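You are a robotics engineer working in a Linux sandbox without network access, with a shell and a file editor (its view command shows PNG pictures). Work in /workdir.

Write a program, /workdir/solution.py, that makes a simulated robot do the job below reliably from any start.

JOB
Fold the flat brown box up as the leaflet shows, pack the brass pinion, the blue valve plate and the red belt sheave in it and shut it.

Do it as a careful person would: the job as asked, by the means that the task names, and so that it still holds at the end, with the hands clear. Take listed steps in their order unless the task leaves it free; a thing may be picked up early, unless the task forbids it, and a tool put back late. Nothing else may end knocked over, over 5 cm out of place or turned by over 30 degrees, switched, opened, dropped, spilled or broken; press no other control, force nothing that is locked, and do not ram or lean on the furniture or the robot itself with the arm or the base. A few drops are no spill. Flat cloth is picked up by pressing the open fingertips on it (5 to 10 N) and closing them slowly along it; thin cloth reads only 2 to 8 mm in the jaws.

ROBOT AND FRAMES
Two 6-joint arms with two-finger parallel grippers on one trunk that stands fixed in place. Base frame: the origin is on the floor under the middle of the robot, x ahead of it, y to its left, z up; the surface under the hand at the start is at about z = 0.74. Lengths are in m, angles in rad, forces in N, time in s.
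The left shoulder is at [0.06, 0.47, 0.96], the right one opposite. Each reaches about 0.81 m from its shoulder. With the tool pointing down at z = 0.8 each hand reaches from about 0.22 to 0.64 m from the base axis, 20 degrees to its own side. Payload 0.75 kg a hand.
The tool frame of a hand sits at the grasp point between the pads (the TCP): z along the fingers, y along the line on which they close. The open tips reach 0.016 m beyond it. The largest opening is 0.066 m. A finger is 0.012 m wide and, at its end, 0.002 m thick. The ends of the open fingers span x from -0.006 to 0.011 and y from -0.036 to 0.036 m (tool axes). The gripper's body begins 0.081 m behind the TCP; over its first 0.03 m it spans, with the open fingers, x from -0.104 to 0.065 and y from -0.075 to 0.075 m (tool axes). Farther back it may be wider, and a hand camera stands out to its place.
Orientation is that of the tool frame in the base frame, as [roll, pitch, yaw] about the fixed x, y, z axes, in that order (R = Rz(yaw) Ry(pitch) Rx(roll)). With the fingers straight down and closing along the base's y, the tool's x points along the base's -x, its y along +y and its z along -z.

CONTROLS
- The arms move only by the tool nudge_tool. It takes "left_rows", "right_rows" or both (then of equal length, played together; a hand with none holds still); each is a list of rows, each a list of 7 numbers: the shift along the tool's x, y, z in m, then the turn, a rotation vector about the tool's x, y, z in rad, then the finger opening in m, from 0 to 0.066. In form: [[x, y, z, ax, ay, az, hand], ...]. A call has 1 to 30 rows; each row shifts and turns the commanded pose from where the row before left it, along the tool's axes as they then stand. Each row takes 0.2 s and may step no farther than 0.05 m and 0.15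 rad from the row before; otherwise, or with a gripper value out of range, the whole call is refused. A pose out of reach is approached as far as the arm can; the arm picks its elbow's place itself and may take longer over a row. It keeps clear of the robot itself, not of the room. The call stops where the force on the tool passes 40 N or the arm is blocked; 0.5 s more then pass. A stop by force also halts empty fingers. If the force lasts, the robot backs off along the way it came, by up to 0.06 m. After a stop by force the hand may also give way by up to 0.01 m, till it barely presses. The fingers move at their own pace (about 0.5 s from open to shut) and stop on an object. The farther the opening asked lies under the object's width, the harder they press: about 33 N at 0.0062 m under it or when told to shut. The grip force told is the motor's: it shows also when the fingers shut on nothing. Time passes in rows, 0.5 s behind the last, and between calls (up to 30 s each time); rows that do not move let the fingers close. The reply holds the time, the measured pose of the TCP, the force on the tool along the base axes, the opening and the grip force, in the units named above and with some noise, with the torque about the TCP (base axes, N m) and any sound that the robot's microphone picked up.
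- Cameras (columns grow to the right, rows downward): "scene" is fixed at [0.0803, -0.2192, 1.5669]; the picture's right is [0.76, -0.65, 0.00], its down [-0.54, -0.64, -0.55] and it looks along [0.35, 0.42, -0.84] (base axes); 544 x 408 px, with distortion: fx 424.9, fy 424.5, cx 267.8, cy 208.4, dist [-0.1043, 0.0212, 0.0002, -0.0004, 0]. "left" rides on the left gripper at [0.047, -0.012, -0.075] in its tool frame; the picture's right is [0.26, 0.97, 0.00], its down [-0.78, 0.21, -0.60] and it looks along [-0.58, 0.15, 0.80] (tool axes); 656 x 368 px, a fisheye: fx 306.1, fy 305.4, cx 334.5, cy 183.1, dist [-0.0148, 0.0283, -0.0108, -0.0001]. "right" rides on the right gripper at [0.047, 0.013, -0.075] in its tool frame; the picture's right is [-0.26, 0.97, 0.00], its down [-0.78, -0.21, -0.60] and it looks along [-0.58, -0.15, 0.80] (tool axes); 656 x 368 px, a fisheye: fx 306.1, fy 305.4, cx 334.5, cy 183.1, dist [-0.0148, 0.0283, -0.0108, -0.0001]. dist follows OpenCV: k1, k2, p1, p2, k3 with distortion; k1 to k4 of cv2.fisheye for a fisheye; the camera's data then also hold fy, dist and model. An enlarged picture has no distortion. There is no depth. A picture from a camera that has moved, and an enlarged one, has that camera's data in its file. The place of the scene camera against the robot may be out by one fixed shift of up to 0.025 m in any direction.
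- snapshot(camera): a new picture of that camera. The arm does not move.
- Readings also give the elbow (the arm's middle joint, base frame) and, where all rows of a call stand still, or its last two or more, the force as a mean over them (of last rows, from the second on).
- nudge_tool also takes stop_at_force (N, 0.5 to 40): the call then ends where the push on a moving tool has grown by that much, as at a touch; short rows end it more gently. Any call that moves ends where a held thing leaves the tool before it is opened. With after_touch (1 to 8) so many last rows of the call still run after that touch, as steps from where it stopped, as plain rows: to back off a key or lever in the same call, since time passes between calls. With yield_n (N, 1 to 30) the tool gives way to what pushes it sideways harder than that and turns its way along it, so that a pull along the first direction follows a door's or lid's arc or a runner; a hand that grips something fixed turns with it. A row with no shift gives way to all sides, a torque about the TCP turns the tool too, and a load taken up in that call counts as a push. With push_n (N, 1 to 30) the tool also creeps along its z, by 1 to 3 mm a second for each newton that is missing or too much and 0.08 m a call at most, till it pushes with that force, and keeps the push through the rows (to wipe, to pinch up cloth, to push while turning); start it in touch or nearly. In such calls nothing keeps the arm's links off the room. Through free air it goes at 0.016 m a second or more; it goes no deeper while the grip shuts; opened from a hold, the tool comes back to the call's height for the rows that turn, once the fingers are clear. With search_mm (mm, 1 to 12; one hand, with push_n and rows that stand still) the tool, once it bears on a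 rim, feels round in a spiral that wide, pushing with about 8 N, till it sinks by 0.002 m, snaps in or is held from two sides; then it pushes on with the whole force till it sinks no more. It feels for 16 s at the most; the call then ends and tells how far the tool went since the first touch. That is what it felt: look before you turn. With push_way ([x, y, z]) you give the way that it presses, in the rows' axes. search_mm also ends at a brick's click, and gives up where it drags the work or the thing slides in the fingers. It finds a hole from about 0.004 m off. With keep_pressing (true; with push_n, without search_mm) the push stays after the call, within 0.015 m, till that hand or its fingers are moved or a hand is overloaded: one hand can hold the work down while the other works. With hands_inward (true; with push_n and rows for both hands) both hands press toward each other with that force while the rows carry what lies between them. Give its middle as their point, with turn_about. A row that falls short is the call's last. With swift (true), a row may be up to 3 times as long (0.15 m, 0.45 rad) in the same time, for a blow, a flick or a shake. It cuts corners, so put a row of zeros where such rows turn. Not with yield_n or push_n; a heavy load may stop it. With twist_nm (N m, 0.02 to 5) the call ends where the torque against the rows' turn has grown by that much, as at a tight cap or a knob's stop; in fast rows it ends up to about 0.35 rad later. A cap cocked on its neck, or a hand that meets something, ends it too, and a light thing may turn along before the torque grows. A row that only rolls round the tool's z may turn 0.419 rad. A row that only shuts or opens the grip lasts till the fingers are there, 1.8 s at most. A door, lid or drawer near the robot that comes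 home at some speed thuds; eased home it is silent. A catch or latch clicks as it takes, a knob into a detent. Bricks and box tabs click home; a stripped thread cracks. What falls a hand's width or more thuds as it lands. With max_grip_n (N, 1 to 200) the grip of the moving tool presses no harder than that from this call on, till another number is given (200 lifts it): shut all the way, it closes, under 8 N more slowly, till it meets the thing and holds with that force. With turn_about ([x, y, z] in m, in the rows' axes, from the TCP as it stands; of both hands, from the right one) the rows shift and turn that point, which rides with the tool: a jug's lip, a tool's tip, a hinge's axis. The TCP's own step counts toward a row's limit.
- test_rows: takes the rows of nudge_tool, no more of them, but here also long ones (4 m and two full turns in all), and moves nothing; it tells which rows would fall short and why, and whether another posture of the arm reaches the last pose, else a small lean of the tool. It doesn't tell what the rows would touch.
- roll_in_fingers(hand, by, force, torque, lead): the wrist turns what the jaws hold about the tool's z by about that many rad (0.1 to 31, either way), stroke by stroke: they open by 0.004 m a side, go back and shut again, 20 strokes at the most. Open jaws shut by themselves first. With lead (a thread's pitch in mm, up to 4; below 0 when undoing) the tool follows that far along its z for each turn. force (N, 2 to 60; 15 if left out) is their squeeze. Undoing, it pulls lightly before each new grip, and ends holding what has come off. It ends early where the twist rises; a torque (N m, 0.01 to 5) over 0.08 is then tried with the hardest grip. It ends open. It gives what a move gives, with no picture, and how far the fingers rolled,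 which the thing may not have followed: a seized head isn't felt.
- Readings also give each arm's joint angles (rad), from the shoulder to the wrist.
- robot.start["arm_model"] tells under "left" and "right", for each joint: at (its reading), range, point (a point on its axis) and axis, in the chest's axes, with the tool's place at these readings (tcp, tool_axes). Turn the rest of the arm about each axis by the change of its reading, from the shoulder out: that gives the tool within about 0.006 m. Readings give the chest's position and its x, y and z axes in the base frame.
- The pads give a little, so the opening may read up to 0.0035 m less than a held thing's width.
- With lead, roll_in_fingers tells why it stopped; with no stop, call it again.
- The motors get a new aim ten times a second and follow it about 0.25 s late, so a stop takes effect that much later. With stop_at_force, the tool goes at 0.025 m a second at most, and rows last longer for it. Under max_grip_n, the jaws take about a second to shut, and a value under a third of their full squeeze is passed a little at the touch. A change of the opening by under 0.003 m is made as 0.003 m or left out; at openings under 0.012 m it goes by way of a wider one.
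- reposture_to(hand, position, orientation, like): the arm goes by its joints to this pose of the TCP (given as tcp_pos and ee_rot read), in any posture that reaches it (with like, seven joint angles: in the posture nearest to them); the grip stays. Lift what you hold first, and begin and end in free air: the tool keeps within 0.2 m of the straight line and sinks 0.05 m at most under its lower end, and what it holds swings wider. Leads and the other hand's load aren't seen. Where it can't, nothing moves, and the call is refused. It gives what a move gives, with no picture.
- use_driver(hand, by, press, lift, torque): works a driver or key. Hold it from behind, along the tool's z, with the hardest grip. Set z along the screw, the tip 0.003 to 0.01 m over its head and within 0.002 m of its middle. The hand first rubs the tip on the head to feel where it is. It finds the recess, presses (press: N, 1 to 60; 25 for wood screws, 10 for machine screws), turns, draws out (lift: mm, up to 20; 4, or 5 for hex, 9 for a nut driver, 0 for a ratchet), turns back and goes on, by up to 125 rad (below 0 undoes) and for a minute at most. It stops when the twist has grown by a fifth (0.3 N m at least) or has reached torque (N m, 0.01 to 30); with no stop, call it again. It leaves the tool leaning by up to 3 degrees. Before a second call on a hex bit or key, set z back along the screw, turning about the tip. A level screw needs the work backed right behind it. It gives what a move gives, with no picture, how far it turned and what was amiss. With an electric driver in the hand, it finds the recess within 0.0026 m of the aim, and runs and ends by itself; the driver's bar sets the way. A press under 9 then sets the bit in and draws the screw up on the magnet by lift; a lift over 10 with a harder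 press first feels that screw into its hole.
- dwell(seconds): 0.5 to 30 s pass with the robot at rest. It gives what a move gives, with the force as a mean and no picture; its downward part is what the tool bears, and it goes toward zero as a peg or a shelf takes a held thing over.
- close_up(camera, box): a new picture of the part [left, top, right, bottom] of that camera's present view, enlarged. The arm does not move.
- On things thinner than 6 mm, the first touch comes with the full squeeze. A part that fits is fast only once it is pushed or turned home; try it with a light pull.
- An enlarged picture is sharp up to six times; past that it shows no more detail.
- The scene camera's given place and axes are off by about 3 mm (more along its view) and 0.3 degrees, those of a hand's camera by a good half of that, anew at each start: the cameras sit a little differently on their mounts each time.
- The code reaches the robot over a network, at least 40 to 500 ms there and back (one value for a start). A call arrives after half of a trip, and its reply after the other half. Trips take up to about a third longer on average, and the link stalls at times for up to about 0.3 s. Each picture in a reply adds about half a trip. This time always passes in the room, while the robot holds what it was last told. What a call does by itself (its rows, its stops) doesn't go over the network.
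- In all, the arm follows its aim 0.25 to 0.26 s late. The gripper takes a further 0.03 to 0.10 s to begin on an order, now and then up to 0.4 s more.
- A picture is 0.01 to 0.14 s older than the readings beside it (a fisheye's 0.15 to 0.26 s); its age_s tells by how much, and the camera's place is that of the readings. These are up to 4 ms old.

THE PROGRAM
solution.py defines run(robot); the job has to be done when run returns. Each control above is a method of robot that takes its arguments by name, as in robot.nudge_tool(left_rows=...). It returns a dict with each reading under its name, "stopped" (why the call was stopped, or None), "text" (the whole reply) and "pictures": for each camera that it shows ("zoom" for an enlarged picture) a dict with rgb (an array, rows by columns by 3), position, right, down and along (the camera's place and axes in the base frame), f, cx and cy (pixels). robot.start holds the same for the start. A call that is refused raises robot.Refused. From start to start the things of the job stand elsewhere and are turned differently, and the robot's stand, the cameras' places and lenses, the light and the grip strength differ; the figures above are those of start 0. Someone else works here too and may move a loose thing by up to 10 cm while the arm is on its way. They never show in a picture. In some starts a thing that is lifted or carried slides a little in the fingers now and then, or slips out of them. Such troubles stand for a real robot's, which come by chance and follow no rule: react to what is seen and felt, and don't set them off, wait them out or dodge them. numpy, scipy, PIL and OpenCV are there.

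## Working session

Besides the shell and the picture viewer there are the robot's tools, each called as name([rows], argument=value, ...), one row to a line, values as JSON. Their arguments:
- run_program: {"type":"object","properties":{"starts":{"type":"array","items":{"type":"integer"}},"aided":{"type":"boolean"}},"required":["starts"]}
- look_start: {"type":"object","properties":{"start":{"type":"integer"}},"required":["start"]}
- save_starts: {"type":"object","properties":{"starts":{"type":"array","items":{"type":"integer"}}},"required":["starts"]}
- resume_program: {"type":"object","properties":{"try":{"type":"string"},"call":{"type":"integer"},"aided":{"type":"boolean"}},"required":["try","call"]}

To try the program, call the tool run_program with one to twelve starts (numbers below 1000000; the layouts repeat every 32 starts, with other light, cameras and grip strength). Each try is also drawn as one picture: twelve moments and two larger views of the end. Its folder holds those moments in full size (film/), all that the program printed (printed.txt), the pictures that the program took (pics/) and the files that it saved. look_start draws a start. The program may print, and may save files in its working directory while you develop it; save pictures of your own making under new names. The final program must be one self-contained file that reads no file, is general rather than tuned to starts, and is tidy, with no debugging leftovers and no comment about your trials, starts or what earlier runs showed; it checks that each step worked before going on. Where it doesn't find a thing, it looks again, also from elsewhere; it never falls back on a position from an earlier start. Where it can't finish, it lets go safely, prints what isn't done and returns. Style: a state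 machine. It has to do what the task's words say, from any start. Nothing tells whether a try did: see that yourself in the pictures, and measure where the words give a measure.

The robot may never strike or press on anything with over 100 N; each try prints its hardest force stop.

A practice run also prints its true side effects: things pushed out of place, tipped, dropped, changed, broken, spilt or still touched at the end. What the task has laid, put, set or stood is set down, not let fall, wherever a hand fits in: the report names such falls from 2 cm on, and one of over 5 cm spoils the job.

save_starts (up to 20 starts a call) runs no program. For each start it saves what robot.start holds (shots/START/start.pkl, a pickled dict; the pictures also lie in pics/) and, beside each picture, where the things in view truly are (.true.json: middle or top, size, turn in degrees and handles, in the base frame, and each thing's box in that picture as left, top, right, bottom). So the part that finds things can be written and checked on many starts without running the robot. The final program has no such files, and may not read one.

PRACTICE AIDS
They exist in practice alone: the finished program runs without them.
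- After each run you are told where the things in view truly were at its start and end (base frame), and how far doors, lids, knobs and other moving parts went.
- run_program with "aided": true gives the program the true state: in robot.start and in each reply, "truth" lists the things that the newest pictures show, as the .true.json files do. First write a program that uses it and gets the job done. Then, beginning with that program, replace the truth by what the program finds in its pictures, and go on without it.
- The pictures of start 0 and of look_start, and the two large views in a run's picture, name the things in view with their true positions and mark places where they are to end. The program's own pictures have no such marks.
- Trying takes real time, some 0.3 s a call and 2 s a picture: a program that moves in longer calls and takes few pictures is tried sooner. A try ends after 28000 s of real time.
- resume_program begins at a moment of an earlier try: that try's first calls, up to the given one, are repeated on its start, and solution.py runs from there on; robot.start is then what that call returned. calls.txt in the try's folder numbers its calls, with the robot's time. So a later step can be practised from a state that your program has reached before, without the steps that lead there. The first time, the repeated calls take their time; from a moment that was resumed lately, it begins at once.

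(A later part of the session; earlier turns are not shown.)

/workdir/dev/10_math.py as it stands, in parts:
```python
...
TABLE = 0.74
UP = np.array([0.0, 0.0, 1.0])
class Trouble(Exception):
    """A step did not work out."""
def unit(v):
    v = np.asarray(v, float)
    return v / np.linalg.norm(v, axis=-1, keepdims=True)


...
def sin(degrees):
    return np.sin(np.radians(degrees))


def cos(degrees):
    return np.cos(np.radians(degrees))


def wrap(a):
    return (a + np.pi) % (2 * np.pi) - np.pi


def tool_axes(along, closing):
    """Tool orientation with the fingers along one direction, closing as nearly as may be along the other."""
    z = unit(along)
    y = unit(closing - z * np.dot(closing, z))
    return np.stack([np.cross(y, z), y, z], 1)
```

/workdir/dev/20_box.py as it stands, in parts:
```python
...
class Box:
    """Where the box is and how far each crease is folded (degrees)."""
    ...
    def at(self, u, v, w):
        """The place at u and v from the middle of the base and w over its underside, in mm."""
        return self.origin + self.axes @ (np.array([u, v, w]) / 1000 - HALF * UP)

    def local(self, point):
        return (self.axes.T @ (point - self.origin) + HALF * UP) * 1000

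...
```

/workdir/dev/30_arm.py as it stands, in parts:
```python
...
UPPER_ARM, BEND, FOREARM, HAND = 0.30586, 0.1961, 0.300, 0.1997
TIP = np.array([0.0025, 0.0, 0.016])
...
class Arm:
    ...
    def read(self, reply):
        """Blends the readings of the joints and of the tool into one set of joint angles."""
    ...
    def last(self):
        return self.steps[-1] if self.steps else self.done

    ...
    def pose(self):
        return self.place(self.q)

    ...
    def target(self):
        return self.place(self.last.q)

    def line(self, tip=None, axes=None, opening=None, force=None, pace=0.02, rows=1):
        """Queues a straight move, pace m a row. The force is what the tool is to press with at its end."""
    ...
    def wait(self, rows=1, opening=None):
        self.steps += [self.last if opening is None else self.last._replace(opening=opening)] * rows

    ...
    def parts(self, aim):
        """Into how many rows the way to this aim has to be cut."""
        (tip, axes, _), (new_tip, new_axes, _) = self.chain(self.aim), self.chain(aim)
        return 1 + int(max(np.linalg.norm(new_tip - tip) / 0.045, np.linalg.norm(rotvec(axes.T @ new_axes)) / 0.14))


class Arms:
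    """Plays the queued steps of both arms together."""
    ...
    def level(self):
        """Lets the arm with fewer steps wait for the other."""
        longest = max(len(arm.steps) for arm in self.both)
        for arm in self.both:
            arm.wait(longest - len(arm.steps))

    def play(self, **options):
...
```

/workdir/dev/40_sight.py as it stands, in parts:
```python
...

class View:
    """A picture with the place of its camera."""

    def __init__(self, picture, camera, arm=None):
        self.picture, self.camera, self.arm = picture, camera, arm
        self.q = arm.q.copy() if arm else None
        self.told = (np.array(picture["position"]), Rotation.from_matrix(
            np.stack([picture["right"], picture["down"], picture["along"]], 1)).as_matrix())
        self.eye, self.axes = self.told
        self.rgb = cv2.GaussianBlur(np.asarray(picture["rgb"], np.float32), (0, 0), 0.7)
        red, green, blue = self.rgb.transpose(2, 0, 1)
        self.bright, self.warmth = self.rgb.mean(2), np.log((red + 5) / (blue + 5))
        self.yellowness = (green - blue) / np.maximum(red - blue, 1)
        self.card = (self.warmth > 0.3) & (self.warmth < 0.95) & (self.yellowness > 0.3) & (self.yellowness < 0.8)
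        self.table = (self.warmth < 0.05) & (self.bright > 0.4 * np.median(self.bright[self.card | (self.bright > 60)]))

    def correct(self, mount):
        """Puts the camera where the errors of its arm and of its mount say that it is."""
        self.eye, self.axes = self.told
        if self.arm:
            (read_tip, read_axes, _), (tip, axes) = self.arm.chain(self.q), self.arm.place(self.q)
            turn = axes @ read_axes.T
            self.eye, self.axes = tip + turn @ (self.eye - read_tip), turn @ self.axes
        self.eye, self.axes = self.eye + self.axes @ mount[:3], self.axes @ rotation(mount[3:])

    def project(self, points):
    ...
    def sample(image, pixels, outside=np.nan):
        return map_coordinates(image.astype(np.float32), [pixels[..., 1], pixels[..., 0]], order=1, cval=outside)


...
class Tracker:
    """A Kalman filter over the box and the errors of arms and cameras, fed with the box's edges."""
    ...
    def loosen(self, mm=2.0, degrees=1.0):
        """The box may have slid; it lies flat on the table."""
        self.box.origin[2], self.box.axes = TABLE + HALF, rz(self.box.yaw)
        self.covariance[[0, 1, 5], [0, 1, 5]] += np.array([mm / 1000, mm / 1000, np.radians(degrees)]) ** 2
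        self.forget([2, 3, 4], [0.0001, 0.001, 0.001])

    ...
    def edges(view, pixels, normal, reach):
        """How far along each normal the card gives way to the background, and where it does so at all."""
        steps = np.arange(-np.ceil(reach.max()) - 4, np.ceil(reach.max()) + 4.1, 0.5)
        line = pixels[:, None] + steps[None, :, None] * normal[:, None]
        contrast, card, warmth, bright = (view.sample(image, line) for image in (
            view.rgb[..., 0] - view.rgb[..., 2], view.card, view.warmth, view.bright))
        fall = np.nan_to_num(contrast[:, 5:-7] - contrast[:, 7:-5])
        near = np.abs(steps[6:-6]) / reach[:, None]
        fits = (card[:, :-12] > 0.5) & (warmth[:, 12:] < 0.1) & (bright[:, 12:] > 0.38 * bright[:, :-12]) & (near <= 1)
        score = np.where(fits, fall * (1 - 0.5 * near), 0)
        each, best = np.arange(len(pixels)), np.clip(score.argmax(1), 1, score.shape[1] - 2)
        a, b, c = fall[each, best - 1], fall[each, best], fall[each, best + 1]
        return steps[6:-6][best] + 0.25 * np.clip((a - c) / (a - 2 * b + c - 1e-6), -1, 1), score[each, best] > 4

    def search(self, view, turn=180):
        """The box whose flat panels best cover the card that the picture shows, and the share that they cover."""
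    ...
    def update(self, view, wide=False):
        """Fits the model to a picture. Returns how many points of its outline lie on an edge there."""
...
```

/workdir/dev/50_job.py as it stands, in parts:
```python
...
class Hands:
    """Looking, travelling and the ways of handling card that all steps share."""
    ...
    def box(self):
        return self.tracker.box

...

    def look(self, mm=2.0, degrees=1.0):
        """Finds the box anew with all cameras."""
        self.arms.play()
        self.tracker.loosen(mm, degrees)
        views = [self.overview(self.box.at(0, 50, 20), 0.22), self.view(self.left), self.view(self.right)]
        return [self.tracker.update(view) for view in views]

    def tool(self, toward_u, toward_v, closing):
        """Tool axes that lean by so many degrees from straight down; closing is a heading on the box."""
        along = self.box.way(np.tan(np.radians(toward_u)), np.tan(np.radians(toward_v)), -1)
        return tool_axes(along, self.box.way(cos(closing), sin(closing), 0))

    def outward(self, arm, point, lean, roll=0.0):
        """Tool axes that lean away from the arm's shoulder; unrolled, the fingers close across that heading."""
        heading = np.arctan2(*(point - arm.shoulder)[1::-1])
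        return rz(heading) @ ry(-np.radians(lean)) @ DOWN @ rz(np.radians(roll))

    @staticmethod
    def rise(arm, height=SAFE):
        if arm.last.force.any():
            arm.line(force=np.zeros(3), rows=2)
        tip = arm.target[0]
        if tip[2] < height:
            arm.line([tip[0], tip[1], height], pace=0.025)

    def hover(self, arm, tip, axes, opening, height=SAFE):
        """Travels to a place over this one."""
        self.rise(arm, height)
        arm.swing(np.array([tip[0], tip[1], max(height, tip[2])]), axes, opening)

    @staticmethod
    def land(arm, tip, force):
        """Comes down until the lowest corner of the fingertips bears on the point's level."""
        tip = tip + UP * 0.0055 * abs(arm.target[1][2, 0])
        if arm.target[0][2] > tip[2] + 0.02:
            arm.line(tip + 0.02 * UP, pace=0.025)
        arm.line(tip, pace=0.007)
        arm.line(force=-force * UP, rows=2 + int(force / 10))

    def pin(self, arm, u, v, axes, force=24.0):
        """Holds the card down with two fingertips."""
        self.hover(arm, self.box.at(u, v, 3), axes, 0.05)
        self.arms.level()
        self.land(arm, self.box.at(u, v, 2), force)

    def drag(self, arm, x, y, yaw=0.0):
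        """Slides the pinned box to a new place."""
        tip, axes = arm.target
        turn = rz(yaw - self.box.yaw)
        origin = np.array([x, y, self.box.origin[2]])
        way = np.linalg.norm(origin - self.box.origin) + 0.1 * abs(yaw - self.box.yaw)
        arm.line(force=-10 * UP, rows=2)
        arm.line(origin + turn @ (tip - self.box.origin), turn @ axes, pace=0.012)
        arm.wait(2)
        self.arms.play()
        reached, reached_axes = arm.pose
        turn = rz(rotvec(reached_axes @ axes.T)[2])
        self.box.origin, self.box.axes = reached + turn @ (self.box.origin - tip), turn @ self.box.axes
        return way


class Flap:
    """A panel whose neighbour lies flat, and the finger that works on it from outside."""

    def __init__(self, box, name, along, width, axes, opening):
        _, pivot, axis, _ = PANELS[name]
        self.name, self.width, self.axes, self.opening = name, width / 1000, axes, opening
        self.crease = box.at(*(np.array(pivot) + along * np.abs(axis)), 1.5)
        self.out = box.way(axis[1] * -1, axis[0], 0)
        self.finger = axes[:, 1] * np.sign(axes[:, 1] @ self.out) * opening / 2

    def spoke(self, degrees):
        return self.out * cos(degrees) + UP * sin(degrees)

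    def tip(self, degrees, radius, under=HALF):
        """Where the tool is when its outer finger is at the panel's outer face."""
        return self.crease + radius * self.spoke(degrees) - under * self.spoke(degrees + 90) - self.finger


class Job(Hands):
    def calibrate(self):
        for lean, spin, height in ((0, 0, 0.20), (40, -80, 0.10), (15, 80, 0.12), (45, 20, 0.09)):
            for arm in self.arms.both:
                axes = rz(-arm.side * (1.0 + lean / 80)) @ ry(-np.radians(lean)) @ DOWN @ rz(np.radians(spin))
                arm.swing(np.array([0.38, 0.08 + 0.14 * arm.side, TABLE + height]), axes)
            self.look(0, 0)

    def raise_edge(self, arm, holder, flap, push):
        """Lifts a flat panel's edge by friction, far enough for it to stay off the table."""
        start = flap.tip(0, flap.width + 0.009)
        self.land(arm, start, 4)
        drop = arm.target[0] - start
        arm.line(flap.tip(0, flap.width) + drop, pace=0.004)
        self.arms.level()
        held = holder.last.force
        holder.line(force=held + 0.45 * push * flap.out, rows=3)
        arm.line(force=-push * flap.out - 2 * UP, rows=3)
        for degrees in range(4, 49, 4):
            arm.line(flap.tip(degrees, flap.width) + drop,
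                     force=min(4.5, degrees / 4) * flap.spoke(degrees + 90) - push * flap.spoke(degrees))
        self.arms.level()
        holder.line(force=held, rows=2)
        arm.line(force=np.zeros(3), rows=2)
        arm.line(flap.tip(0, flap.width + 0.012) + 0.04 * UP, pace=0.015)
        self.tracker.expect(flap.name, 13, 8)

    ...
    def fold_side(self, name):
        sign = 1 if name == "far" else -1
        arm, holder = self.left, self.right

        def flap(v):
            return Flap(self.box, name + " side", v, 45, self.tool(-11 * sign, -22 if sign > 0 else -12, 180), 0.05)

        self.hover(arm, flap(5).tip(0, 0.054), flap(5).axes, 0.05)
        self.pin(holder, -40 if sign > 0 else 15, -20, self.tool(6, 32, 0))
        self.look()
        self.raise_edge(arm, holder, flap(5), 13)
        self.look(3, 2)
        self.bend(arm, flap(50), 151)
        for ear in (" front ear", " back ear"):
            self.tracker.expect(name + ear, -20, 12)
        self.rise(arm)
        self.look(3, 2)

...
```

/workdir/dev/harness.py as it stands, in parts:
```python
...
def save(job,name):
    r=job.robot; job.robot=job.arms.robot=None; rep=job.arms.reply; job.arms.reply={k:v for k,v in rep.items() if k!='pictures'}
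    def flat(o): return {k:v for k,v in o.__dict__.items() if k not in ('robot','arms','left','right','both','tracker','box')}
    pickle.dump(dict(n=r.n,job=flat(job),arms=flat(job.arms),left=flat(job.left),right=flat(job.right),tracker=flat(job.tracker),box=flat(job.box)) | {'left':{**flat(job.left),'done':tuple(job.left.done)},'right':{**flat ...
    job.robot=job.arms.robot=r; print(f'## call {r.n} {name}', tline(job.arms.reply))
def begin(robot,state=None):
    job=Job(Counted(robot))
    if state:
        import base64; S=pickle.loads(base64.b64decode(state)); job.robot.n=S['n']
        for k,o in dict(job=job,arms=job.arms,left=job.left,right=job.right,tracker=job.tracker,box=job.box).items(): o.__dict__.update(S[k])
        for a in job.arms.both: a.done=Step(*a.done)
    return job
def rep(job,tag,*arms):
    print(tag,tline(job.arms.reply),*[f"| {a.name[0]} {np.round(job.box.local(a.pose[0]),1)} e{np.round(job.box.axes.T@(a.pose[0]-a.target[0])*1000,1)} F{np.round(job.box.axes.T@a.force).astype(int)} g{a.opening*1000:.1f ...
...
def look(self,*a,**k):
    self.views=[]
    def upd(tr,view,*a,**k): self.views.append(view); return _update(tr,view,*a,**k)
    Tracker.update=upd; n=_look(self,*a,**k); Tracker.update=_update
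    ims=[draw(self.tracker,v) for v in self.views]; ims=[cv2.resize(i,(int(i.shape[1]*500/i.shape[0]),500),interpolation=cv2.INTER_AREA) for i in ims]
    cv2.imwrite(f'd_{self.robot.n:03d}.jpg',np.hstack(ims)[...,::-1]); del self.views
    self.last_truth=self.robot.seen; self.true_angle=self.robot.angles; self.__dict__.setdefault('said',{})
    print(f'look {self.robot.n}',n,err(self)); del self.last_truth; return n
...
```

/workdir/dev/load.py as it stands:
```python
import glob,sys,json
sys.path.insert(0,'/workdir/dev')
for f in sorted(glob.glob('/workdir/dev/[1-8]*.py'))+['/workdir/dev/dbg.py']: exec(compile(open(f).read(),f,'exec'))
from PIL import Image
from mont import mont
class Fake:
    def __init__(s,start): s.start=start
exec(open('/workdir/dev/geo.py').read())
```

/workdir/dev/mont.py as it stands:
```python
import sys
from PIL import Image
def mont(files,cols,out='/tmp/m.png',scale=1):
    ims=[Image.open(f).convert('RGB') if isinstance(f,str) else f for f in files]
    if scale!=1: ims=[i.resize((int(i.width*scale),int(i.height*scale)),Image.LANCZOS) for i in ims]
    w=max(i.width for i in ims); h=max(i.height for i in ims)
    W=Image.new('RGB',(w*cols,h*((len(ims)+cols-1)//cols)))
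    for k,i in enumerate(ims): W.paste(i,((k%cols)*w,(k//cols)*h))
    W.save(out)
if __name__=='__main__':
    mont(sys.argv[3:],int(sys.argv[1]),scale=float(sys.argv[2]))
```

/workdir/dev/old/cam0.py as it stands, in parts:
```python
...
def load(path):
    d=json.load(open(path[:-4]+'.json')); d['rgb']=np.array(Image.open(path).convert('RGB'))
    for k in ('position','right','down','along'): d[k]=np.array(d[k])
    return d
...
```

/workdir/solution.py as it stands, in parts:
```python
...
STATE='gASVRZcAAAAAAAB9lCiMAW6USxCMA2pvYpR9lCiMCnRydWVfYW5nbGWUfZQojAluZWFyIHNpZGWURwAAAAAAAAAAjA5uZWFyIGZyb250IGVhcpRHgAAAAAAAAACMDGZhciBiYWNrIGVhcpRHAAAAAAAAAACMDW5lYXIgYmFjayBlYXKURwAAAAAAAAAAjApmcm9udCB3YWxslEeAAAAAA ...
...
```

View /tmp/m.png

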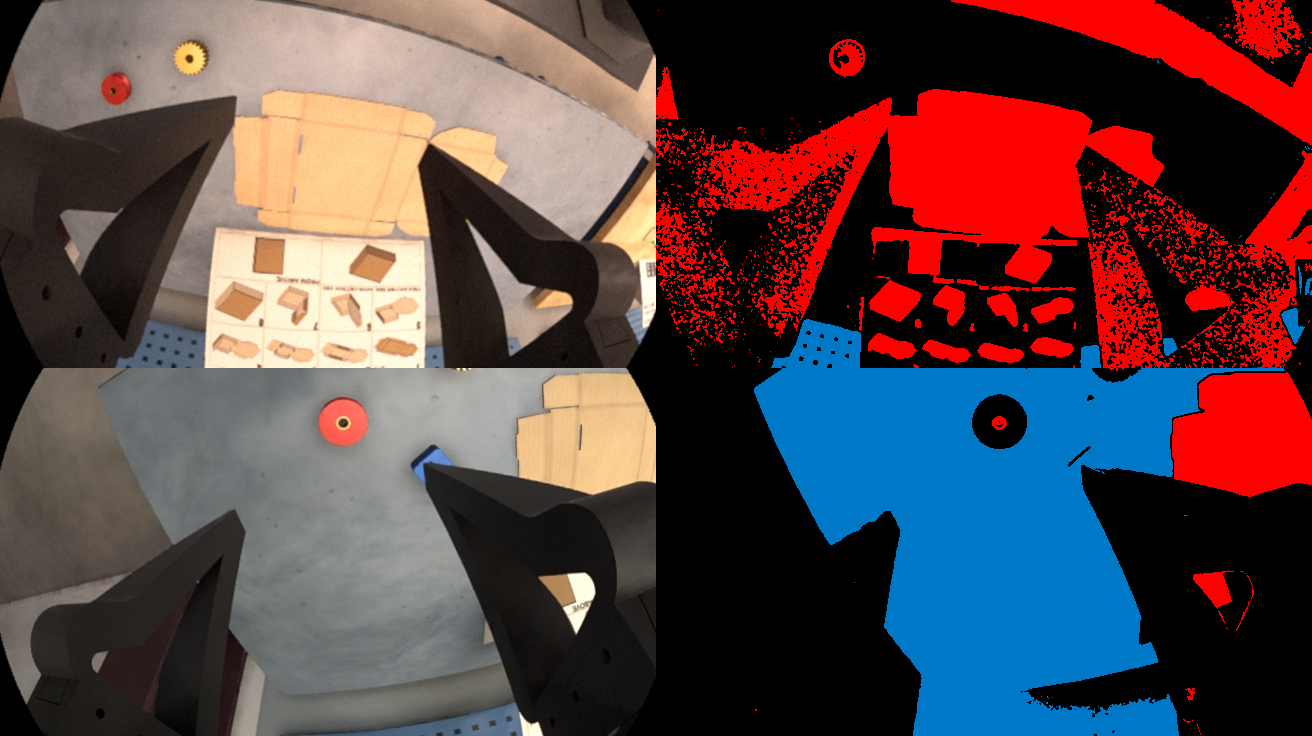

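```bash
cd /workdir; cat > /tmp/t.py <<'E'
exec(open('/workdir/dev/load.py').read())
import pickle,time
for s in range(16):
  st=pickle.load(open(f'/workdir/shots/{s}/start.pkl','rb')); o=''; A=Arms(Fake(st))
  T={t['name']:t for t in json.load(open(f'/workdir/shots/{s}/pics/000_scene.true.json'))['things']}['flat brown box']; b=Box(*T['centre'][:2],np.radians(T['yaw']))
  for c in ('scene','left','right'):
    w=View(st['pictures'][c],'scene'); rgb=w.rgb
    lo=np.percentile(w.bright,30); m=(w.bright>12)&(w.bright<min(70,lo)); ref=np.median(rgb[m]/w.bright[m][:,None],0)
    n=rgb/ref
    def col(P):
        px=w.project(np.array(P)); v=np.stack([w.sample(n[...,k],px) for k in range(3)],1); v=v[~np.isnan(v[:,0])]; v=v[v.mean(1)>75]
        if len(v)<3: return np.full(3,np.nan)
        return np.median(v,0)
    card=col([b.at(u,v,3) for u in range(-70,71,10) for v in range(-150,250,10)]); tab=col([b.at(u,v,0) for u in range(-100,101,10) for v in range(-280,-210,10)])
    f=lambda c:np.log(c[0]/c[2])
    o+=f" | ref {f(ref):5.2f} b{np.median(w.bright[m]):.0f} card {f(card):.2f} y{(card[1]-card[2])/(card[0]-card[2]):.2f} b{card.mean():.0f} tab {f(tab):5.2f} b{tab.mean():.0f}"
  print(s,o)
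E
python3 /tmp/t.py
```

```text
0  | ref -0.04 b51 card 0.46 y0.58 b143 tab  0.01 b98 | ref  0.05 b26 card 0.44 y0.61 b139 tab -0.19 b90 | ref -0.11 b26 card 0.49 y0.58 b158 tab -0.09 b122
1  | ref  0.12 b40 card 0.44 y0.62 b128 tab -0.16 b93 | ref  0.11 b31 card 0.41 y0.61 b139 tab -0.21 b105 | ref  0.10 b25 card 0.43 y0.62 b139 tab -0.20 b105
2  | ref  0.02 b45 card 0.43 y0.58 b156 tab -0.16 b129 | ref  0.05 b32 card 0.41 y0.59 b168 tab -0.13 b141 | ref  0.10 b30 card 0.39 y0.61 b184 tab -0.12 b166
3  | ref -0.08 b41 card 0.49 y0.59 b109 tab -0.16 b89 | ref  0.01 b28 card 0.45 y0.59 b133 tab -0.18 b109 | ref -0.09 b33 card 0.46 y0.56 b140 tab -0.14 b126
4  | ref -0.08 b52 card 0.49 y0.57 b112 tab  0.03 b80 | ref -0.04 b34 card 0.45 y0.59 b152 tab -0.18 b125 | ref  0.09 b21 card 0.44 y0.60 b102 tab   nan bnan
5  | ref  0.12 b51 card 0.44 y0.61 b167 tab -0.17 b136 | ref  0.39 b33 card 0.21 y1.16 b197 tab -0.22 b157 | ref  0.14 b26 card 0.40 y0.67 b195 tab -0.15 b169
6  | ref -0.10 b45 card 0.47 y0.59 b133 tab  0.04 b98 | ref -0.12 b42 card 0.48 y0.57 b186 tab -0.14 b146 | ref -0.01 b31 card 0.45 y0.60 b154 tab -0.16 b130
7  | ref  0.14 b41 card 0.44 y0.61 b121 tab -0.20 b94 | ref  0.24 b33 card 0.40 y0.61 b156 tab -0.19 b132 | ref  0.12 b34 card 0.42 y0.61 b159 tab -0.16 b133
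8  | ref  0.02 b43 card 0.47 y0.60 b126 tab -0.17 b99 | ref -0.07 b30 card 0.48 y0.59 b152 tab  0.13 b192 | ref  0.06 b22 card 0.45 y0.62 b125 tab -0.18 b97
9  | ref -0.02 b40 card 0.49 y0.60 b138 tab -0.17 b98 | ref -0.16 b23 card 0.52 y0.55 b126 tab -0.12 b92 | ref  0.09 b25 card 0.44 y0.61 b132 tab -0.17 b111
10  | ref  0.01 b44 card 0.46 y0.59 b140 tab -0.09 b100 | ref  0.09 b33 card 0.42 y0.59 b157 tab   nan bnan | ref -0.03 b39 card 0.44 y0.59 b177 tab -0.18 b127
11  | ref  0.10 b43 card 0.46 y0.62 b125 tab -0.18 b84 | ref  0.22 b30 card 0.42 y0.63 b139 tab   nan bnan | ref  0.14 b34 card 0.43 y0.59 b139 tab -0.11 b103
12  | ref  0.01 b50 card 0.45 y0.59 b141 tab  0.05 b79 | ref -0.02 b39 card 0.44 y0.58 b174 tab -0.17 b141 | ref  0.01 b26 card 0.44 y0.59 b138 tab -0.16 b114
13  | ref  0.02 b48 card 0.44 y0.61 b139 tab -0.18 b104 | ref  0.06 b35 card 0.42 y0.60 b171 tab -0.17 b133 | ref  0.12 b26 card 0.42 y0.61 b150 tab -0.19 b117
14  | ref  0.04 b46 card 0.45 y0.59 b142 tab -0.15 b121 | ref  0.05 b31 card 0.45 y0.59 b149 tab -0.18 b117 | ref  0.02 b32 card 0.47 y0.59 b130 tab -0.12 b119
15  | ref  0.09 b46 card 0.45 y0.61 b140 tab -0.14 b109 | ref  0.11 b28 card 0.42 y0.61 b144 tab -0.19 b117 | ref  0.07 b29 card 0.45 y0.62 b145 tab -0.15 b126
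```

```bash
cd /workdir; python3 - <<'E'
p='/workdir/dev/40_sight.py'; s=open(p).read()
a=s.index("        self.rgb = cv2.Gauss"); b=s.index("    def correct(")
s=s[:a]+'''        self.rgb = balanced(picture["rgb"])
        red, green, blue = self.rgb.transpose(2, 0, 1)
        self.bright, self.warmth = self.rgb.mean(2), np.log((red + 5) / (blue + 5))
        self.yellowness = (green - blue) / np.maximum(red - blue, 1)
        self.card = (self.warmth > 0.22) & (self.warmth < 0.8) & (np.abs(self.yellowness - 0.6) < 0.25) & (self.bright > 35)
        self.table = (self.warmth < -0.04) & (self.warmth > -0.45) & (self.bright > 45)

'''+s[b:]
s=s.replace('''class View:''','''def balanced(picture):
    """The picture without its colour cast, as told by the robot's own dark grey parts."""
    rgb = cv2.GaussianBlur(np.asarray(picture, np.float32), (0, 0), 0.7)
    bright, clipped = rgb.mean(2), rgb[..., 0] > 245
    grey = rgb[(bright > 12) & (bright < np.clip(np.percentile(bright, 30), 30, 70))]
    grey = grey[np.ptp(grey, axis=1) < 0.45 * grey.mean(1)]
    if len(grey) > 500:
        rgb /= np.median(grey / grey.mean(1, keepdims=True), 0) ** 0.85
    red, green, blue = rgb.transpose(2, 0, 1)
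    red[clipped] = np.maximum(red, green + 0.67 * (green - blue))[clipped]
    return rgb


class View:''')
s=s.replace('''        fits = (card[:, :-12] > 0.5) & (warmth[:, 12:] < 0.1) & (bright[:, 12:] > 0.38 * bright[:, :-12]) & (near <= 1)
''','''        lit = bright[:, 12:] / (bright[:, :-12] + 1)
        behind = (warmth[:, 12:] < -0.04) & (lit > 0.3) | (warmth[:, 12:] < 0.12) & (lit > 0.55)
        fits = (card[:, :-12] > 0.5) & behind & (near <= 1)
''')
open(p,'w').write(s)
p='/workdir/dev/50_job.py'; s=open(p).read()
s=s.replace('''    def look(self, mm=2.0, degrees=1.0):''','''    def look(self, mm=2.0, degrees=1.0, wide=False):''').replace("self.tracker.update(view) for view in views","self.tracker.update(view, wide) for view in views")
s=s.replace("        arm.line(force=-10 * UP, rows=2)\n","        arm.line(force=6 * unit(origin - self.box.origin + 1e-9) - 20 * UP, rows=2)\n")
s=s.replace("        way = np.linalg.norm(origin - self.box.origin) + 0.1 * abs(yaw - self.box.yaw)\n","").replace("        return way\n","")
s=s.replace("        arm.wait(2)\n        self.arms.play()\n        reached","        arm.wait(1)\n        arm.line(force=-20 * UP)\n        self.arms.play()\n        reached")
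s=s.replace("            self.look(0, 0)","            self.look(0, 0, wide=True)")
s=s.replace("self.land(arm, start, 4)","self.land(arm, start - 0.001 * UP, 5)")
open(p,'w').write(s)
E
cat > /tmp/t.py <<'E'
exec(open('/workdir/dev/load.py').read())
import pickle,time
for s in range(16):
    st=pickle.load(open(f'/workdir/shots/{s}/start.pkl','rb')); A=Arms(Fake(st)); tr=Tracker(A); v=View(st['pictures']['scene'],'scene')
    T={t['name']:t for t in json.load(open(f'/workdir/shots/{s}/pics/000_scene.true.json'))['things']}['flat brown box']
    t=time.time(); b,sh=tr.search(v); t=time.time()-t; tr.box=b; tr.loosen(30,4)
    E=lambda:f"{np.round((tr.box.origin[:2]-T['centre'][:2])*1000)} {np.degrees(tr.box.yaw)-T['yaw']:.1f}"
    o=f"{s} {sh:.2f} n={tr.update(v)}"
    for a in A.both:
        w=View(st['pictures'][a.name],a.name,a); o+=f" | {tr.search(w,45)[1]:.2f} n={tr.update(w,True)}"
    print(o,E())
E
python3 /tmp/t.py
cat >> dev/harness.py <<'E'
def seed(job):
    job.tracker.box=job.tracker.search(View(job.robot.start['pictures']['scene'],'scene'))[0]; job.tracker.loosen(30,4)
E
dev/mk <<'E'
def run(robot):
    job=begin(robot,STATE); A=job.arms; L,R=A.both; j=job
    seed(job); job.calibrate(); save(job,'cal')
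    j.hover(R,np.array([0.36,-0.15,0.9]),j.outward(R,np.array([0.36,-0.15,0.9]),15),0.05)
    for k in range(3):
        j.pin(L,0,20,j.outward(L,j.box.origin,15),20); j.drag(L,0.385,0.09); j.rise(L,TABLE+0.1); j.look(20,10,True)
        if np.linalg.norm(j.box.origin[:2]-(0.385,0.09))<0.008 and abs(j.box.yaw)<0.05: break
    save(job,'placed')
    j.fold_side('far'); save(job,'far')
E
```

```text
0 0.98 n=314 | 1.00 n=378 | 0.64 n=128 [-2. -1.] 0.1
1 1.11 n=433 | 0.78 n=254 | 0.34 n=85 [-6. -9.] -0.6
2 1.13 n=415 | 0.96 n=299 | 0.36 n=65 [3. 4.] 0.3
3 1.12 n=453 | 0.84 n=236 | 0.58 n=270 [-4.  0.] 0.4
4 0.91 n=279 | 0.83 n=297 | 0.46 n=148 [ 7. -4.] -0.4
5 1.02 n=377 | 0.85 n=383 | 0.39 n=104 [15.  9.] -0.1
6 0.99 n=371 | 0.68 n=266 | 0.35 n=28 [-0. 11.] 0.3
7 1.07 n=464 | 0.77 n=263 | 0.57 n=173 [1. 1.] 0.3
8 1.14 n=463 | 1.06 n=378 | 0.36 n=62 [1. 5.] 0.2
9 1.12 n=459 | 0.92 n=361 | 0.55 n=80 [-2. -4.] 0.3
10 1.13 n=434 | 0.85 n=295 | 0.57 n=138 [-1. -2.] 0.5
11 0.94 n=343 | 0.80 n=289 | 0.54 n=146 [ 0. -2.] -0.1
12 0.93 n=301 | 0.80 n=269 | 0.23 n=104 [ 1. -3.] 0.2
13 1.12 n=448 | 0.99 n=325 | 0.52 n=160 [-2.  1.] 0.1
14 1.06 n=383 | 0.83 n=282 | 0.40 n=148 [-2.  7.] -0.6
15 1.09 n=460 | 0.89 n=307 | 0.30 n=89 [-3.  1.] -0.4
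```

run_program(starts=[8], aided=true)

```text
start 8: the program ran to its end; ended at 98 s after 47 calls; force stops 0; side effects: sb box is still touched; picture: runs/026_start8/film.png
truly, at the start (base frame, m): flat brown box middle [0.468, 0.15, 0.741], turned 29.0 degrees; brass pinion middle [0.416, -0.27, 0.749], turned 176.0 degrees; flat brown box inside top [0.467, 0.151, 0.743], turned 29.0 degrees; blue valve plate middle [0.653, -0.144, 0.749], turned 161.0 degrees; red belt sheave middle [0.4, -0.167, 0.749], turned -12.0 degrees; flat brown box left front ear middle [0.418, 0.005, 0.741], turned to -0.0 degrees (shut 90.0, open 0.0); flat brown box left side middle [0.368, 0.094, 0.741], turned to 0.0 degrees (shut 90.0, open 0.0); flat brown box left back ear middle [0.32, 0.18, 0.741], turned to 0.0 degrees (shut 90.0, open 0.0); flat brown box back wall middle [0.419, 0.236, 0.741], turned to -0.0 degrees (shut 90.0, open 0.0); flat brown box inner wall middle [0.542, 0.018, 0.741], turned to 0.0 degrees (shut 90.0, open 0.0); flat brown box left lid wing middle [0.281, 0.27, 0.741], turned to 0.0 degrees (shut 90.0, open 0.0); flat brown box wall top middle [0.529, 0.041, 0.741], turned to -0.0 degrees (shut 90.0, open 0.0); flat brown box front wall middle [0.517, 0.063, 0.741], turned to -0.0 degrees (shut 90.0, open 0.0); flat brown box lid middle [0.373, 0.318, 0.741], turned to 0.0 degrees (shut 90.0, open 0.0); flat brown box right side middle [0.567, 0.206, 0.741], turned to 0.0 degrees (shut 90.0, open 0.0); flat brown box right back ear middle [0.519, 0.292, 0.741], turned to 0.0 degrees (shut 90.0, open 0.0)
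truly, at the end (base frame, m): flat brown box middle [0.392, 0.086, 0.741], turned 20.0 degrees; brass pinion middle [0.416, -0.27, 0.749], turned 176.0 degrees; flat brown box inside top [0.391, 0.087, 0.743], turned 20.0 degrees; blue valve plate middle [0.653, -0.144, 0.749], turned 161.0 degrees; red belt sheave middle [0.4, -0.167, 0.749], turned -12.0 degrees; flat brown box front wall middle [0.426, -0.008, 0.742], turned to 0.0 degrees (shut 90.0, open 0.0); flat brown box left side middle [0.285, 0.046, 0.742], turned to 0.0 degrees (shut 90.0, open 0.0); flat brown box wall top middle [0.435, -0.032, 0.742], turned to 0.0 degrees (shut 90.0, open 0.0); flat brown box left front ear middle [0.32, -0.049, 0.742], turned to 0.0 degrees (shut 90.0, open 0.0); flat brown box right back ear middle [0.465, 0.217, 0.742], turned to 0.1 degrees (shut 90.0, open 0.0); flat brown box right side middle [0.499, 0.125, 0.742], turned to 0.0 degrees (shut 90.0, open 0.0); flat brown box inner wall middle [0.444, -0.056, 0.742], turned to 0.0 degrees (shut 90.0, open 0.0); flat brown box back wall middle [0.358, 0.179, 0.741], turned to 0.0 degrees (shut 90.0, open 0.0); flat brown box left back ear middle [0.251, 0.139, 0.742], turned to 0.0 degrees (shut 90.0, open 0.0); flat brown box right front ear middle [0.534, 0.029, 0.742], turned to 0.0 degrees (shut 90.0, open 0.0); flat brown box right lid wing middle [0.422, 0.305, 0.742], turned to 0.0 degrees (shut 90.0, open 0.0)
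truly, parts that move: flat brown box left front ear turns from 90 (shut) to 0 (open) degrees: -0 at the start, -0 to -0 on the way, 0 at the end; flat brown box left side turns from 90 (shut) to 0 (open) degrees: 0 at the start, 0 to 0 on the way, 0 at the end; flat brown box left back ear turns from 90 (shut) to 0 (open) degrees: 0 at the start, 0 to 0 on the way, 0 at the end; flat brown box back wall turns from 90 (shut) to 0 (open) degrees: -0 at the start, -0 to -0 on the way, 0 at the end; flat brown box inner wall turns from 90 (shut) to 0 (open) degrees: 0 at the start, 0 to 0 on the way, 0 at the end; flat brown box left lid wing turns from 90 (shut) to 0 (open) degrees: 0 at the start, 0 to 0 on the way, 0 at the end; flat brown box wall top turns from 90 (shut) to 0 (open) degrees: -0 at the start, -0 to -0 on the way, 0 at the end; flat brown box front wall turns from 90 (shut) to 0 (open) degrees: -0 at the start, -0 to -0 on the way, 0 at the end
look 4 [392, 249, 295] t=3 d[0 2] dy0.1 @[0.468, 0.15]29
look 8 [316, 221, 261] t=11 d[0 2] dy0.3 @[0.468, 0.15]29
look 12 [331, 191, 174] t=20 d[1 1] dy0.5 @[0.468, 0.15]29
look 16 [346, 226, 363] t=26 d[1 2] dy0.5 @[0.468, 0.15]29
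## call 16 cal t=26 [0.468, 0.15, 0.741] y29.0 t0 
look 22 [345, 157, 227] t=39 d[2 1] dy-0.4 @[0.399, 0.089]22
look 27 [349, 160, 222] t=50 d[2 1] dy0.2 @[0.391, 0.088]20
look 32 [349, 159, 222] t=60 d[2 1] dy0.0 @[0.393, 0.086]20
## call 32 placed t=60 [0.393, 0.086, 0.742] y20.0 t0 
look 37 [294, 145, 63] t=71 d[1 2] dy0.1 @[0.393, 0.086]20
look 41 [253, 143, 61] t=80 d[1 2] dy0.3 @[0.392, 0.086]20
look 47 [241, 100, 45] t=97 d[1 2] dy0.2 @[0.392, 0.086]20 fS=0/87 fFE=0/-20(12) fBE=0/-49
## call 47 far t=97 [0.392, 0.086, 0.741] y20.0 t0
```

```bash
cd /workdir; ls runs/026_start8; python3 dev/mont.py 1 0.62 runs/026_start8/d_037.jpg runs/026_start8/d_041.jpg runs/026_start8/d_047.jpg; sed -n 33,47p runs/026_start8/calls.txt
```

```text
calls.txt
d_004.jpg
d_008.jpg
d_012.jpg
d_016.jpg
d_022.jpg
d_027.jpg
d_032.jpg
d_037.jpg
d_041.jpg
d_047.jpg
film
film.png
pics
printed.txt
solution.py
state_16_cal.pkl
state_32_placed.pkl
state_47_far.pkl
33 69.1 s nudge_tool
34 71.2 s nudge_tool
35 71.5 s close_up
36 72.1 s snapshot
37 72.6 s snapshot
38 79.9 s nudge_tool
39 80.3 s close_up
40 80.8 s snapshot
41 81.3 s snapshot
42 88.7 s nudge_tool
43 95.5 s nudge_tool
44 96.6 s nudge_tool
45 97.0 s close_up
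46 97.5 s snapshot
47 98.0 s snapshot
```

View /tmp/m.png

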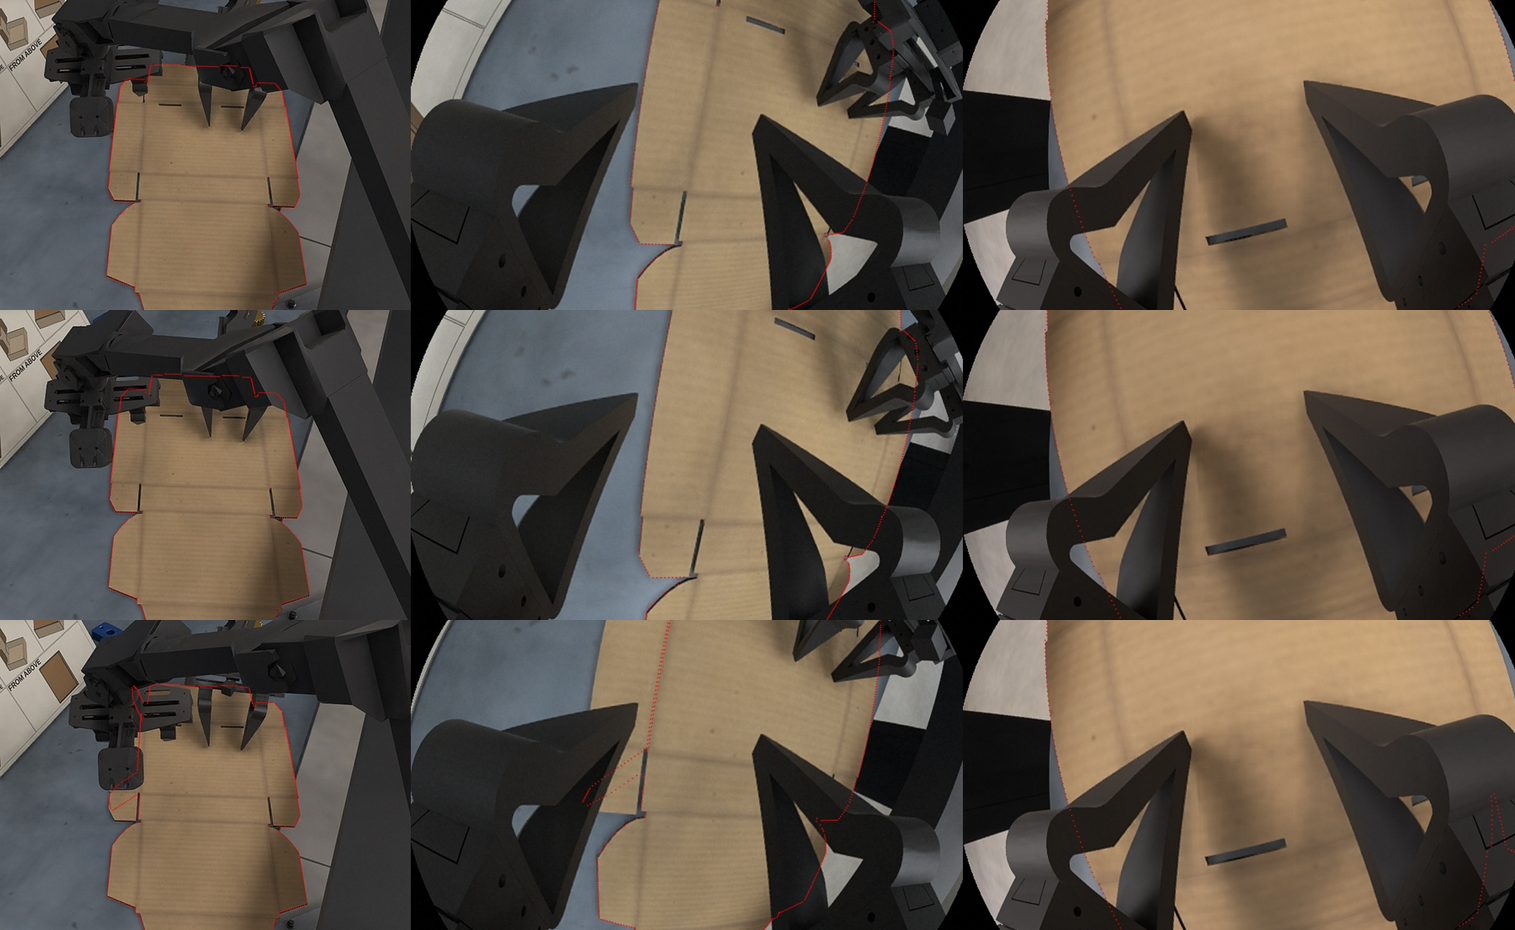

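```bash
cd /workdir; python3 - <<'E'
p='/workdir/dev/50_job.py'; s=open(p).read()
a=s.index("    def outward("); b=s.index("    @staticmethod\n    def rise(")
s=s[:a]+'''    @staticmethod
    def upright(arm, point, closing, least=0):
        """Tool axes that lean away from the shoulder no more than it takes to reach; closing is a heading."""
        outward = unit((point - arm.shoulder) * (1, 1, 0))
        for lean in range(least, 50):
            along = outward * sin(lean) - UP * cos(lean)
            if np.linalg.norm(point - (HAND + TIP[2]) * along - arm.shoulder) < 0.555:
                break
        return tool_axes(along, np.array([cos(closing), sin(closing), 0]))

'''+s[b:]
a=s.index("    def pin("); b=s.index("class Flap:")
s=s[:a]+'''    def pin(self, arm, u, v, axes, force=24.0):
        """Holds the card down with the shut fingertips."""
        self.hover(arm, self.box.at(u, v, 3), axes, 0.0)
        self.arms.level()
        self.land(arm, self.box.at(u, v, 2), force)

    def drag(self, goal, *arms):
        """Slides the box under the hands that pin it."""
        box = self.box
        spots = [box.local(arm.target[0]) for arm in arms]
        rows = 2 + int(max(np.linalg.norm(goal.at(*spot) - box.at(*spot)) for spot in spots) / 0.012)
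        for arm, spot in zip(arms, spots):
            arm.line(force=arm.last.force + 0.35 * abs(arm.last.force[2]) * unit(goal.at(*spot) - box.at(*spot) + 1e-9))
        turn = wrap(goal.yaw - box.yaw)
        for share in np.arange(1, rows + 1) / rows:
            between = Box(*(box.origin + (goal.origin - box.origin) * share)[:2], box.yaw + turn * share)
            for arm, spot in zip(arms, spots):
                arm.line(between.at(*spot), pace=0.03)
        for arm in arms:
            arm.wait(1)
            arm.line(force=arm.last.force * UP)
        self.arms.play()
        box.axes = goal.axes
        box.origin = box.origin + np.mean([arm.pose[0] - box.at(*spot) for arm, spot in zip(arms, spots)], 0) * (1, 1, 0)


'''+s[b:]
s=s.replace("self.pin(holder, -40 if sign > 0 else 15, -20, self.tool(6, 32, 0))","self.pin(holder, -40 if sign > 0 else 30, -20, self.tool(6, 32, 0))")
s=s.replace('''    def raise_edge(''','''    def place_blank(self, goal):
        for _ in range(4):
            if np.linalg.norm(self.box.origin - goal.origin) < 0.008 and abs(wrap(self.box.yaw - goal.yaw)) < 0.045:
                return
            for arm, v in ((self.left, 70), (self.right, -150)):
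                farthest = max((box.at(0, v, 3) for box in (self.box, goal)), key=lambda p: np.linalg.norm(p - arm.shoulder))
                self.hover(arm, self.box.at(0, v, 3), self.upright(arm, farthest, 90 + 90 * arm.side), 0.0)
            self.arms.level()
            for arm, v in ((self.left, 70), (self.right, -150)):
                self.land(arm, self.box.at(0, v, 2), 18)
            self.arms.level()
            self.drag(goal, self.left, self.right)
            for arm in self.arms.both:
                self.rise(arm)
            self.look(20, 10, wide=True)
        raise Trouble("the blank could not be slid into place")

    def raise_edge(''')
s=s.replace("        drop = arm.target[0] - start\n","        drop = arm.target[0] - start\n        self.probe('landed')\n").replace("        self.arms.level()\n        held =","        self.probe('slid')\n        self.arms.level()\n        held =").replace("        for degrees in range(4, 49, 4):\n","        self.probe('pushed')\n        for degrees in range(4, 49, 4):\n").replace("        self.arms.level()\n        holder.line(force=held","        self.probe('lifted')\n        self.arms.level()\n        holder.line(force=held")
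open(p,'w').write(s)
E
cat >> dev/harness.py <<'E'
def probe(self,tag):
    if PROBE and (PROBE is True or tag in PROBE): self.arms.play(); rep(self,tag,*self.arms.both)
Hands.probe=probe; PROBE=False
E
echo "Dry.probe=lambda s,t:None" >> dev/dry.py
dev/mk runs/026_start8/state_16_cal.pkl <<'E'
def run(robot):
    global PROBE; PROBE=True
    job=begin(robot,STATE); A=job.arms; L,R=A.both; j=job
    j.place_blank(Box(0.385,0.09,0))
    save(job,'placed')
    j.fold_side('far'); save(job,'far')
E
```

```text
(no output)
```

resume_program(try="026_start8", call=16, aided=true)

```text
start 8: the program crashed; ended at 28 s after 0 calls; force stops 0; side effects: none; picture: runs/027_start8/film.png
truly, at the start (base frame, m): flat brown box middle [0.468, 0.15, 0.741], turned 29.0 degrees; brass pinion middle [0.416, -0.27, 0.749], turned 176.0 degrees; flat brown box inside top [0.467, 0.151, 0.743], turned 29.0 degrees; blue valve plate middle [0.653, -0.144, 0.749], turned 161.0 degrees; red belt sheave middle [0.4, -0.167, 0.749], turned -12.0 degrees; flat brown box left front ear middle [0.418, 0.005, 0.741], turned to -0.0 degrees (shut 90.0, open 0.0); flat brown box left side middle [0.368, 0.094, 0.741], turned to 0.0 degrees (shut 90.0, open 0.0); flat brown box left back ear middle [0.32, 0.18, 0.741], turned to 0.0 degrees (shut 90.0, open 0.0); flat brown box back wall middle [0.419, 0.236, 0.741], turned to -0.0 degrees (shut 90.0, open 0.0); flat brown box inner wall middle [0.542, 0.018, 0.741], turned to 0.0 degrees (shut 90.0, open 0.0); flat brown box left lid wing middle [0.281, 0.27, 0.741], turned to 0.0 degrees (shut 90.0, open 0.0); flat brown box wall top middle [0.529, 0.041, 0.741], turned to -0.0 degrees (shut 90.0, open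 0.0); flat brown box front wall middle [0.517, 0.063, 0.741], turned to -0.0 degrees (shut 90.0, open 0.0); flat brown box lid middle [0.373, 0.318, 0.741], turned to 0.0 degrees (shut 90.0, open 0.0); flat brown box right side middle [0.567, 0.206, 0.741], turned to 0.0 degrees (shut 90.0, open 0.0); flat brown box right back ear middle [0.519, 0.292, 0.741], turned to 0.0 degrees (shut 90.0, open 0.0)
truly, at the end (base frame, m): flat brown box middle [0.468, 0.15, 0.741], turned 29.0 degrees; brass pinion middle [0.416, -0.27, 0.749], turned 176.0 degrees; flat brown box inside top [0.467, 0.151, 0.743], turned 29.0 degrees; blue valve plate middle [0.653, -0.144, 0.749], turned 161.0 degrees; red belt sheave middle [0.4, -0.167, 0.749], turned -12.0 degrees; flat brown box back wall middle [0.419, 0.236, 0.741], turned to -0.0 degrees (shut 90.0, open 0.0); flat brown box left back ear middle [0.32, 0.18, 0.741], turned to 0.0 degrees (shut 90.0, open 0.0); flat brown box left front ear middle [0.418, 0.005, 0.741], turned to -0.0 degrees (shut 90.0, open 0.0); flat brown box lid middle [0.373, 0.318, 0.741], turned to 0.0 degrees (shut 90.0, open 0.0); flat brown box left lid wing middle [0.281, 0.27, 0.741], turned to 0.0 degrees (shut 90.0, open 0.0); flat brown box left side middle [0.368, 0.094, 0.741], turned to 0.0 degrees (shut 90.0, open 0.0); flat brown box right back ear middle [0.519, 0.292, 0.741], turned to 0.0 degrees (shut 90.0, open 0.0); flat brown box right lid wing middle [0.462, 0.372, 0.741], turned to 0.0 degrees (shut 90.0, open 0.0); flat brown box lid flap middle [0.329, 0.396, 0.741], turned to 0.0 degrees (shut 90.0, open 0.0); flat brown box inner wall middle [0.542, 0.018, 0.741], turned to 0.0 degrees (shut 90.0, open 0.0); flat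 brown box wall top middle [0.529, 0.041, 0.741], turned to -0.0 degrees (shut 90.0, open 0.0)
truly, parts that move: flat brown box left front ear turns from 90 (shut) to 0 (open) degrees: -0 at the start, -0 to -0 on the way, -0 at the end; flat brown box left side turns from 90 (shut) to 0 (open) degrees: 0 at the start, 0 to 0 on the way, 0 at the end; flat brown box left back ear turns from 90 (shut) to 0 (open) degrees: 0 at the start, 0 to 0 on the way, 0 at the end; flat brown box back wall turns from 90 (shut) to 0 (open) degrees: -0 at the start, -0 to -0 on the way, -0 at the end; flat brown box inner wall turns from 90 (shut) to 0 (open) degrees: 0 at the start, 0 to 0 on the way, 0 at the end; flat brown box left lid wing turns from 90 (shut) to 0 (open) degrees: 0 at the start, 0 to 0 on the way, 0 at the end; flat brown box wall top turns from 90 (shut) to 0 (open) degrees: -0 at the start, -0 to -0 on the way, -0 at the end; flat brown box front wall turns from 90 (shut) to 0 (open) degrees: -0 at the start, -0 to -0 on the way, -0 at the end
Traceback (most recent call last):
  File "solution.py", line 962, in run
    j.place_blank(Box(0.385,0.09,0))
    ~~~~~~~~~~~~~^^^^^^^^^^^^^^^^^^^
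  File "solution.py", line 778, in place_blank
    self.drag(goal, self.left, self.right)
    ~~~~~~~~~^^^^^^^^^^^^^^^^^^^^^^^^^^^^^
  File "solution.py", line 732, in drag
    arm.line(between.at(*spot), pace=0.03)
    ~~~~~~~~^^^^^^^^^^^^^^^^^^^^^^^^^^^^^^
  File "solution.py", line 291, in line
    q = self.solve(start + (tip - start) * share, was @ rotation(turn * share), self.last.q)
  File "solution.py", line 248, in solve
    raise OutOfReach(f"the {self.name} arm meets a joint limit at {np.round(tip, 3)}")
<run_path>.OutOfReach: the right arm meets a joint limit at [ 0.465 -0.024  0.745]
```

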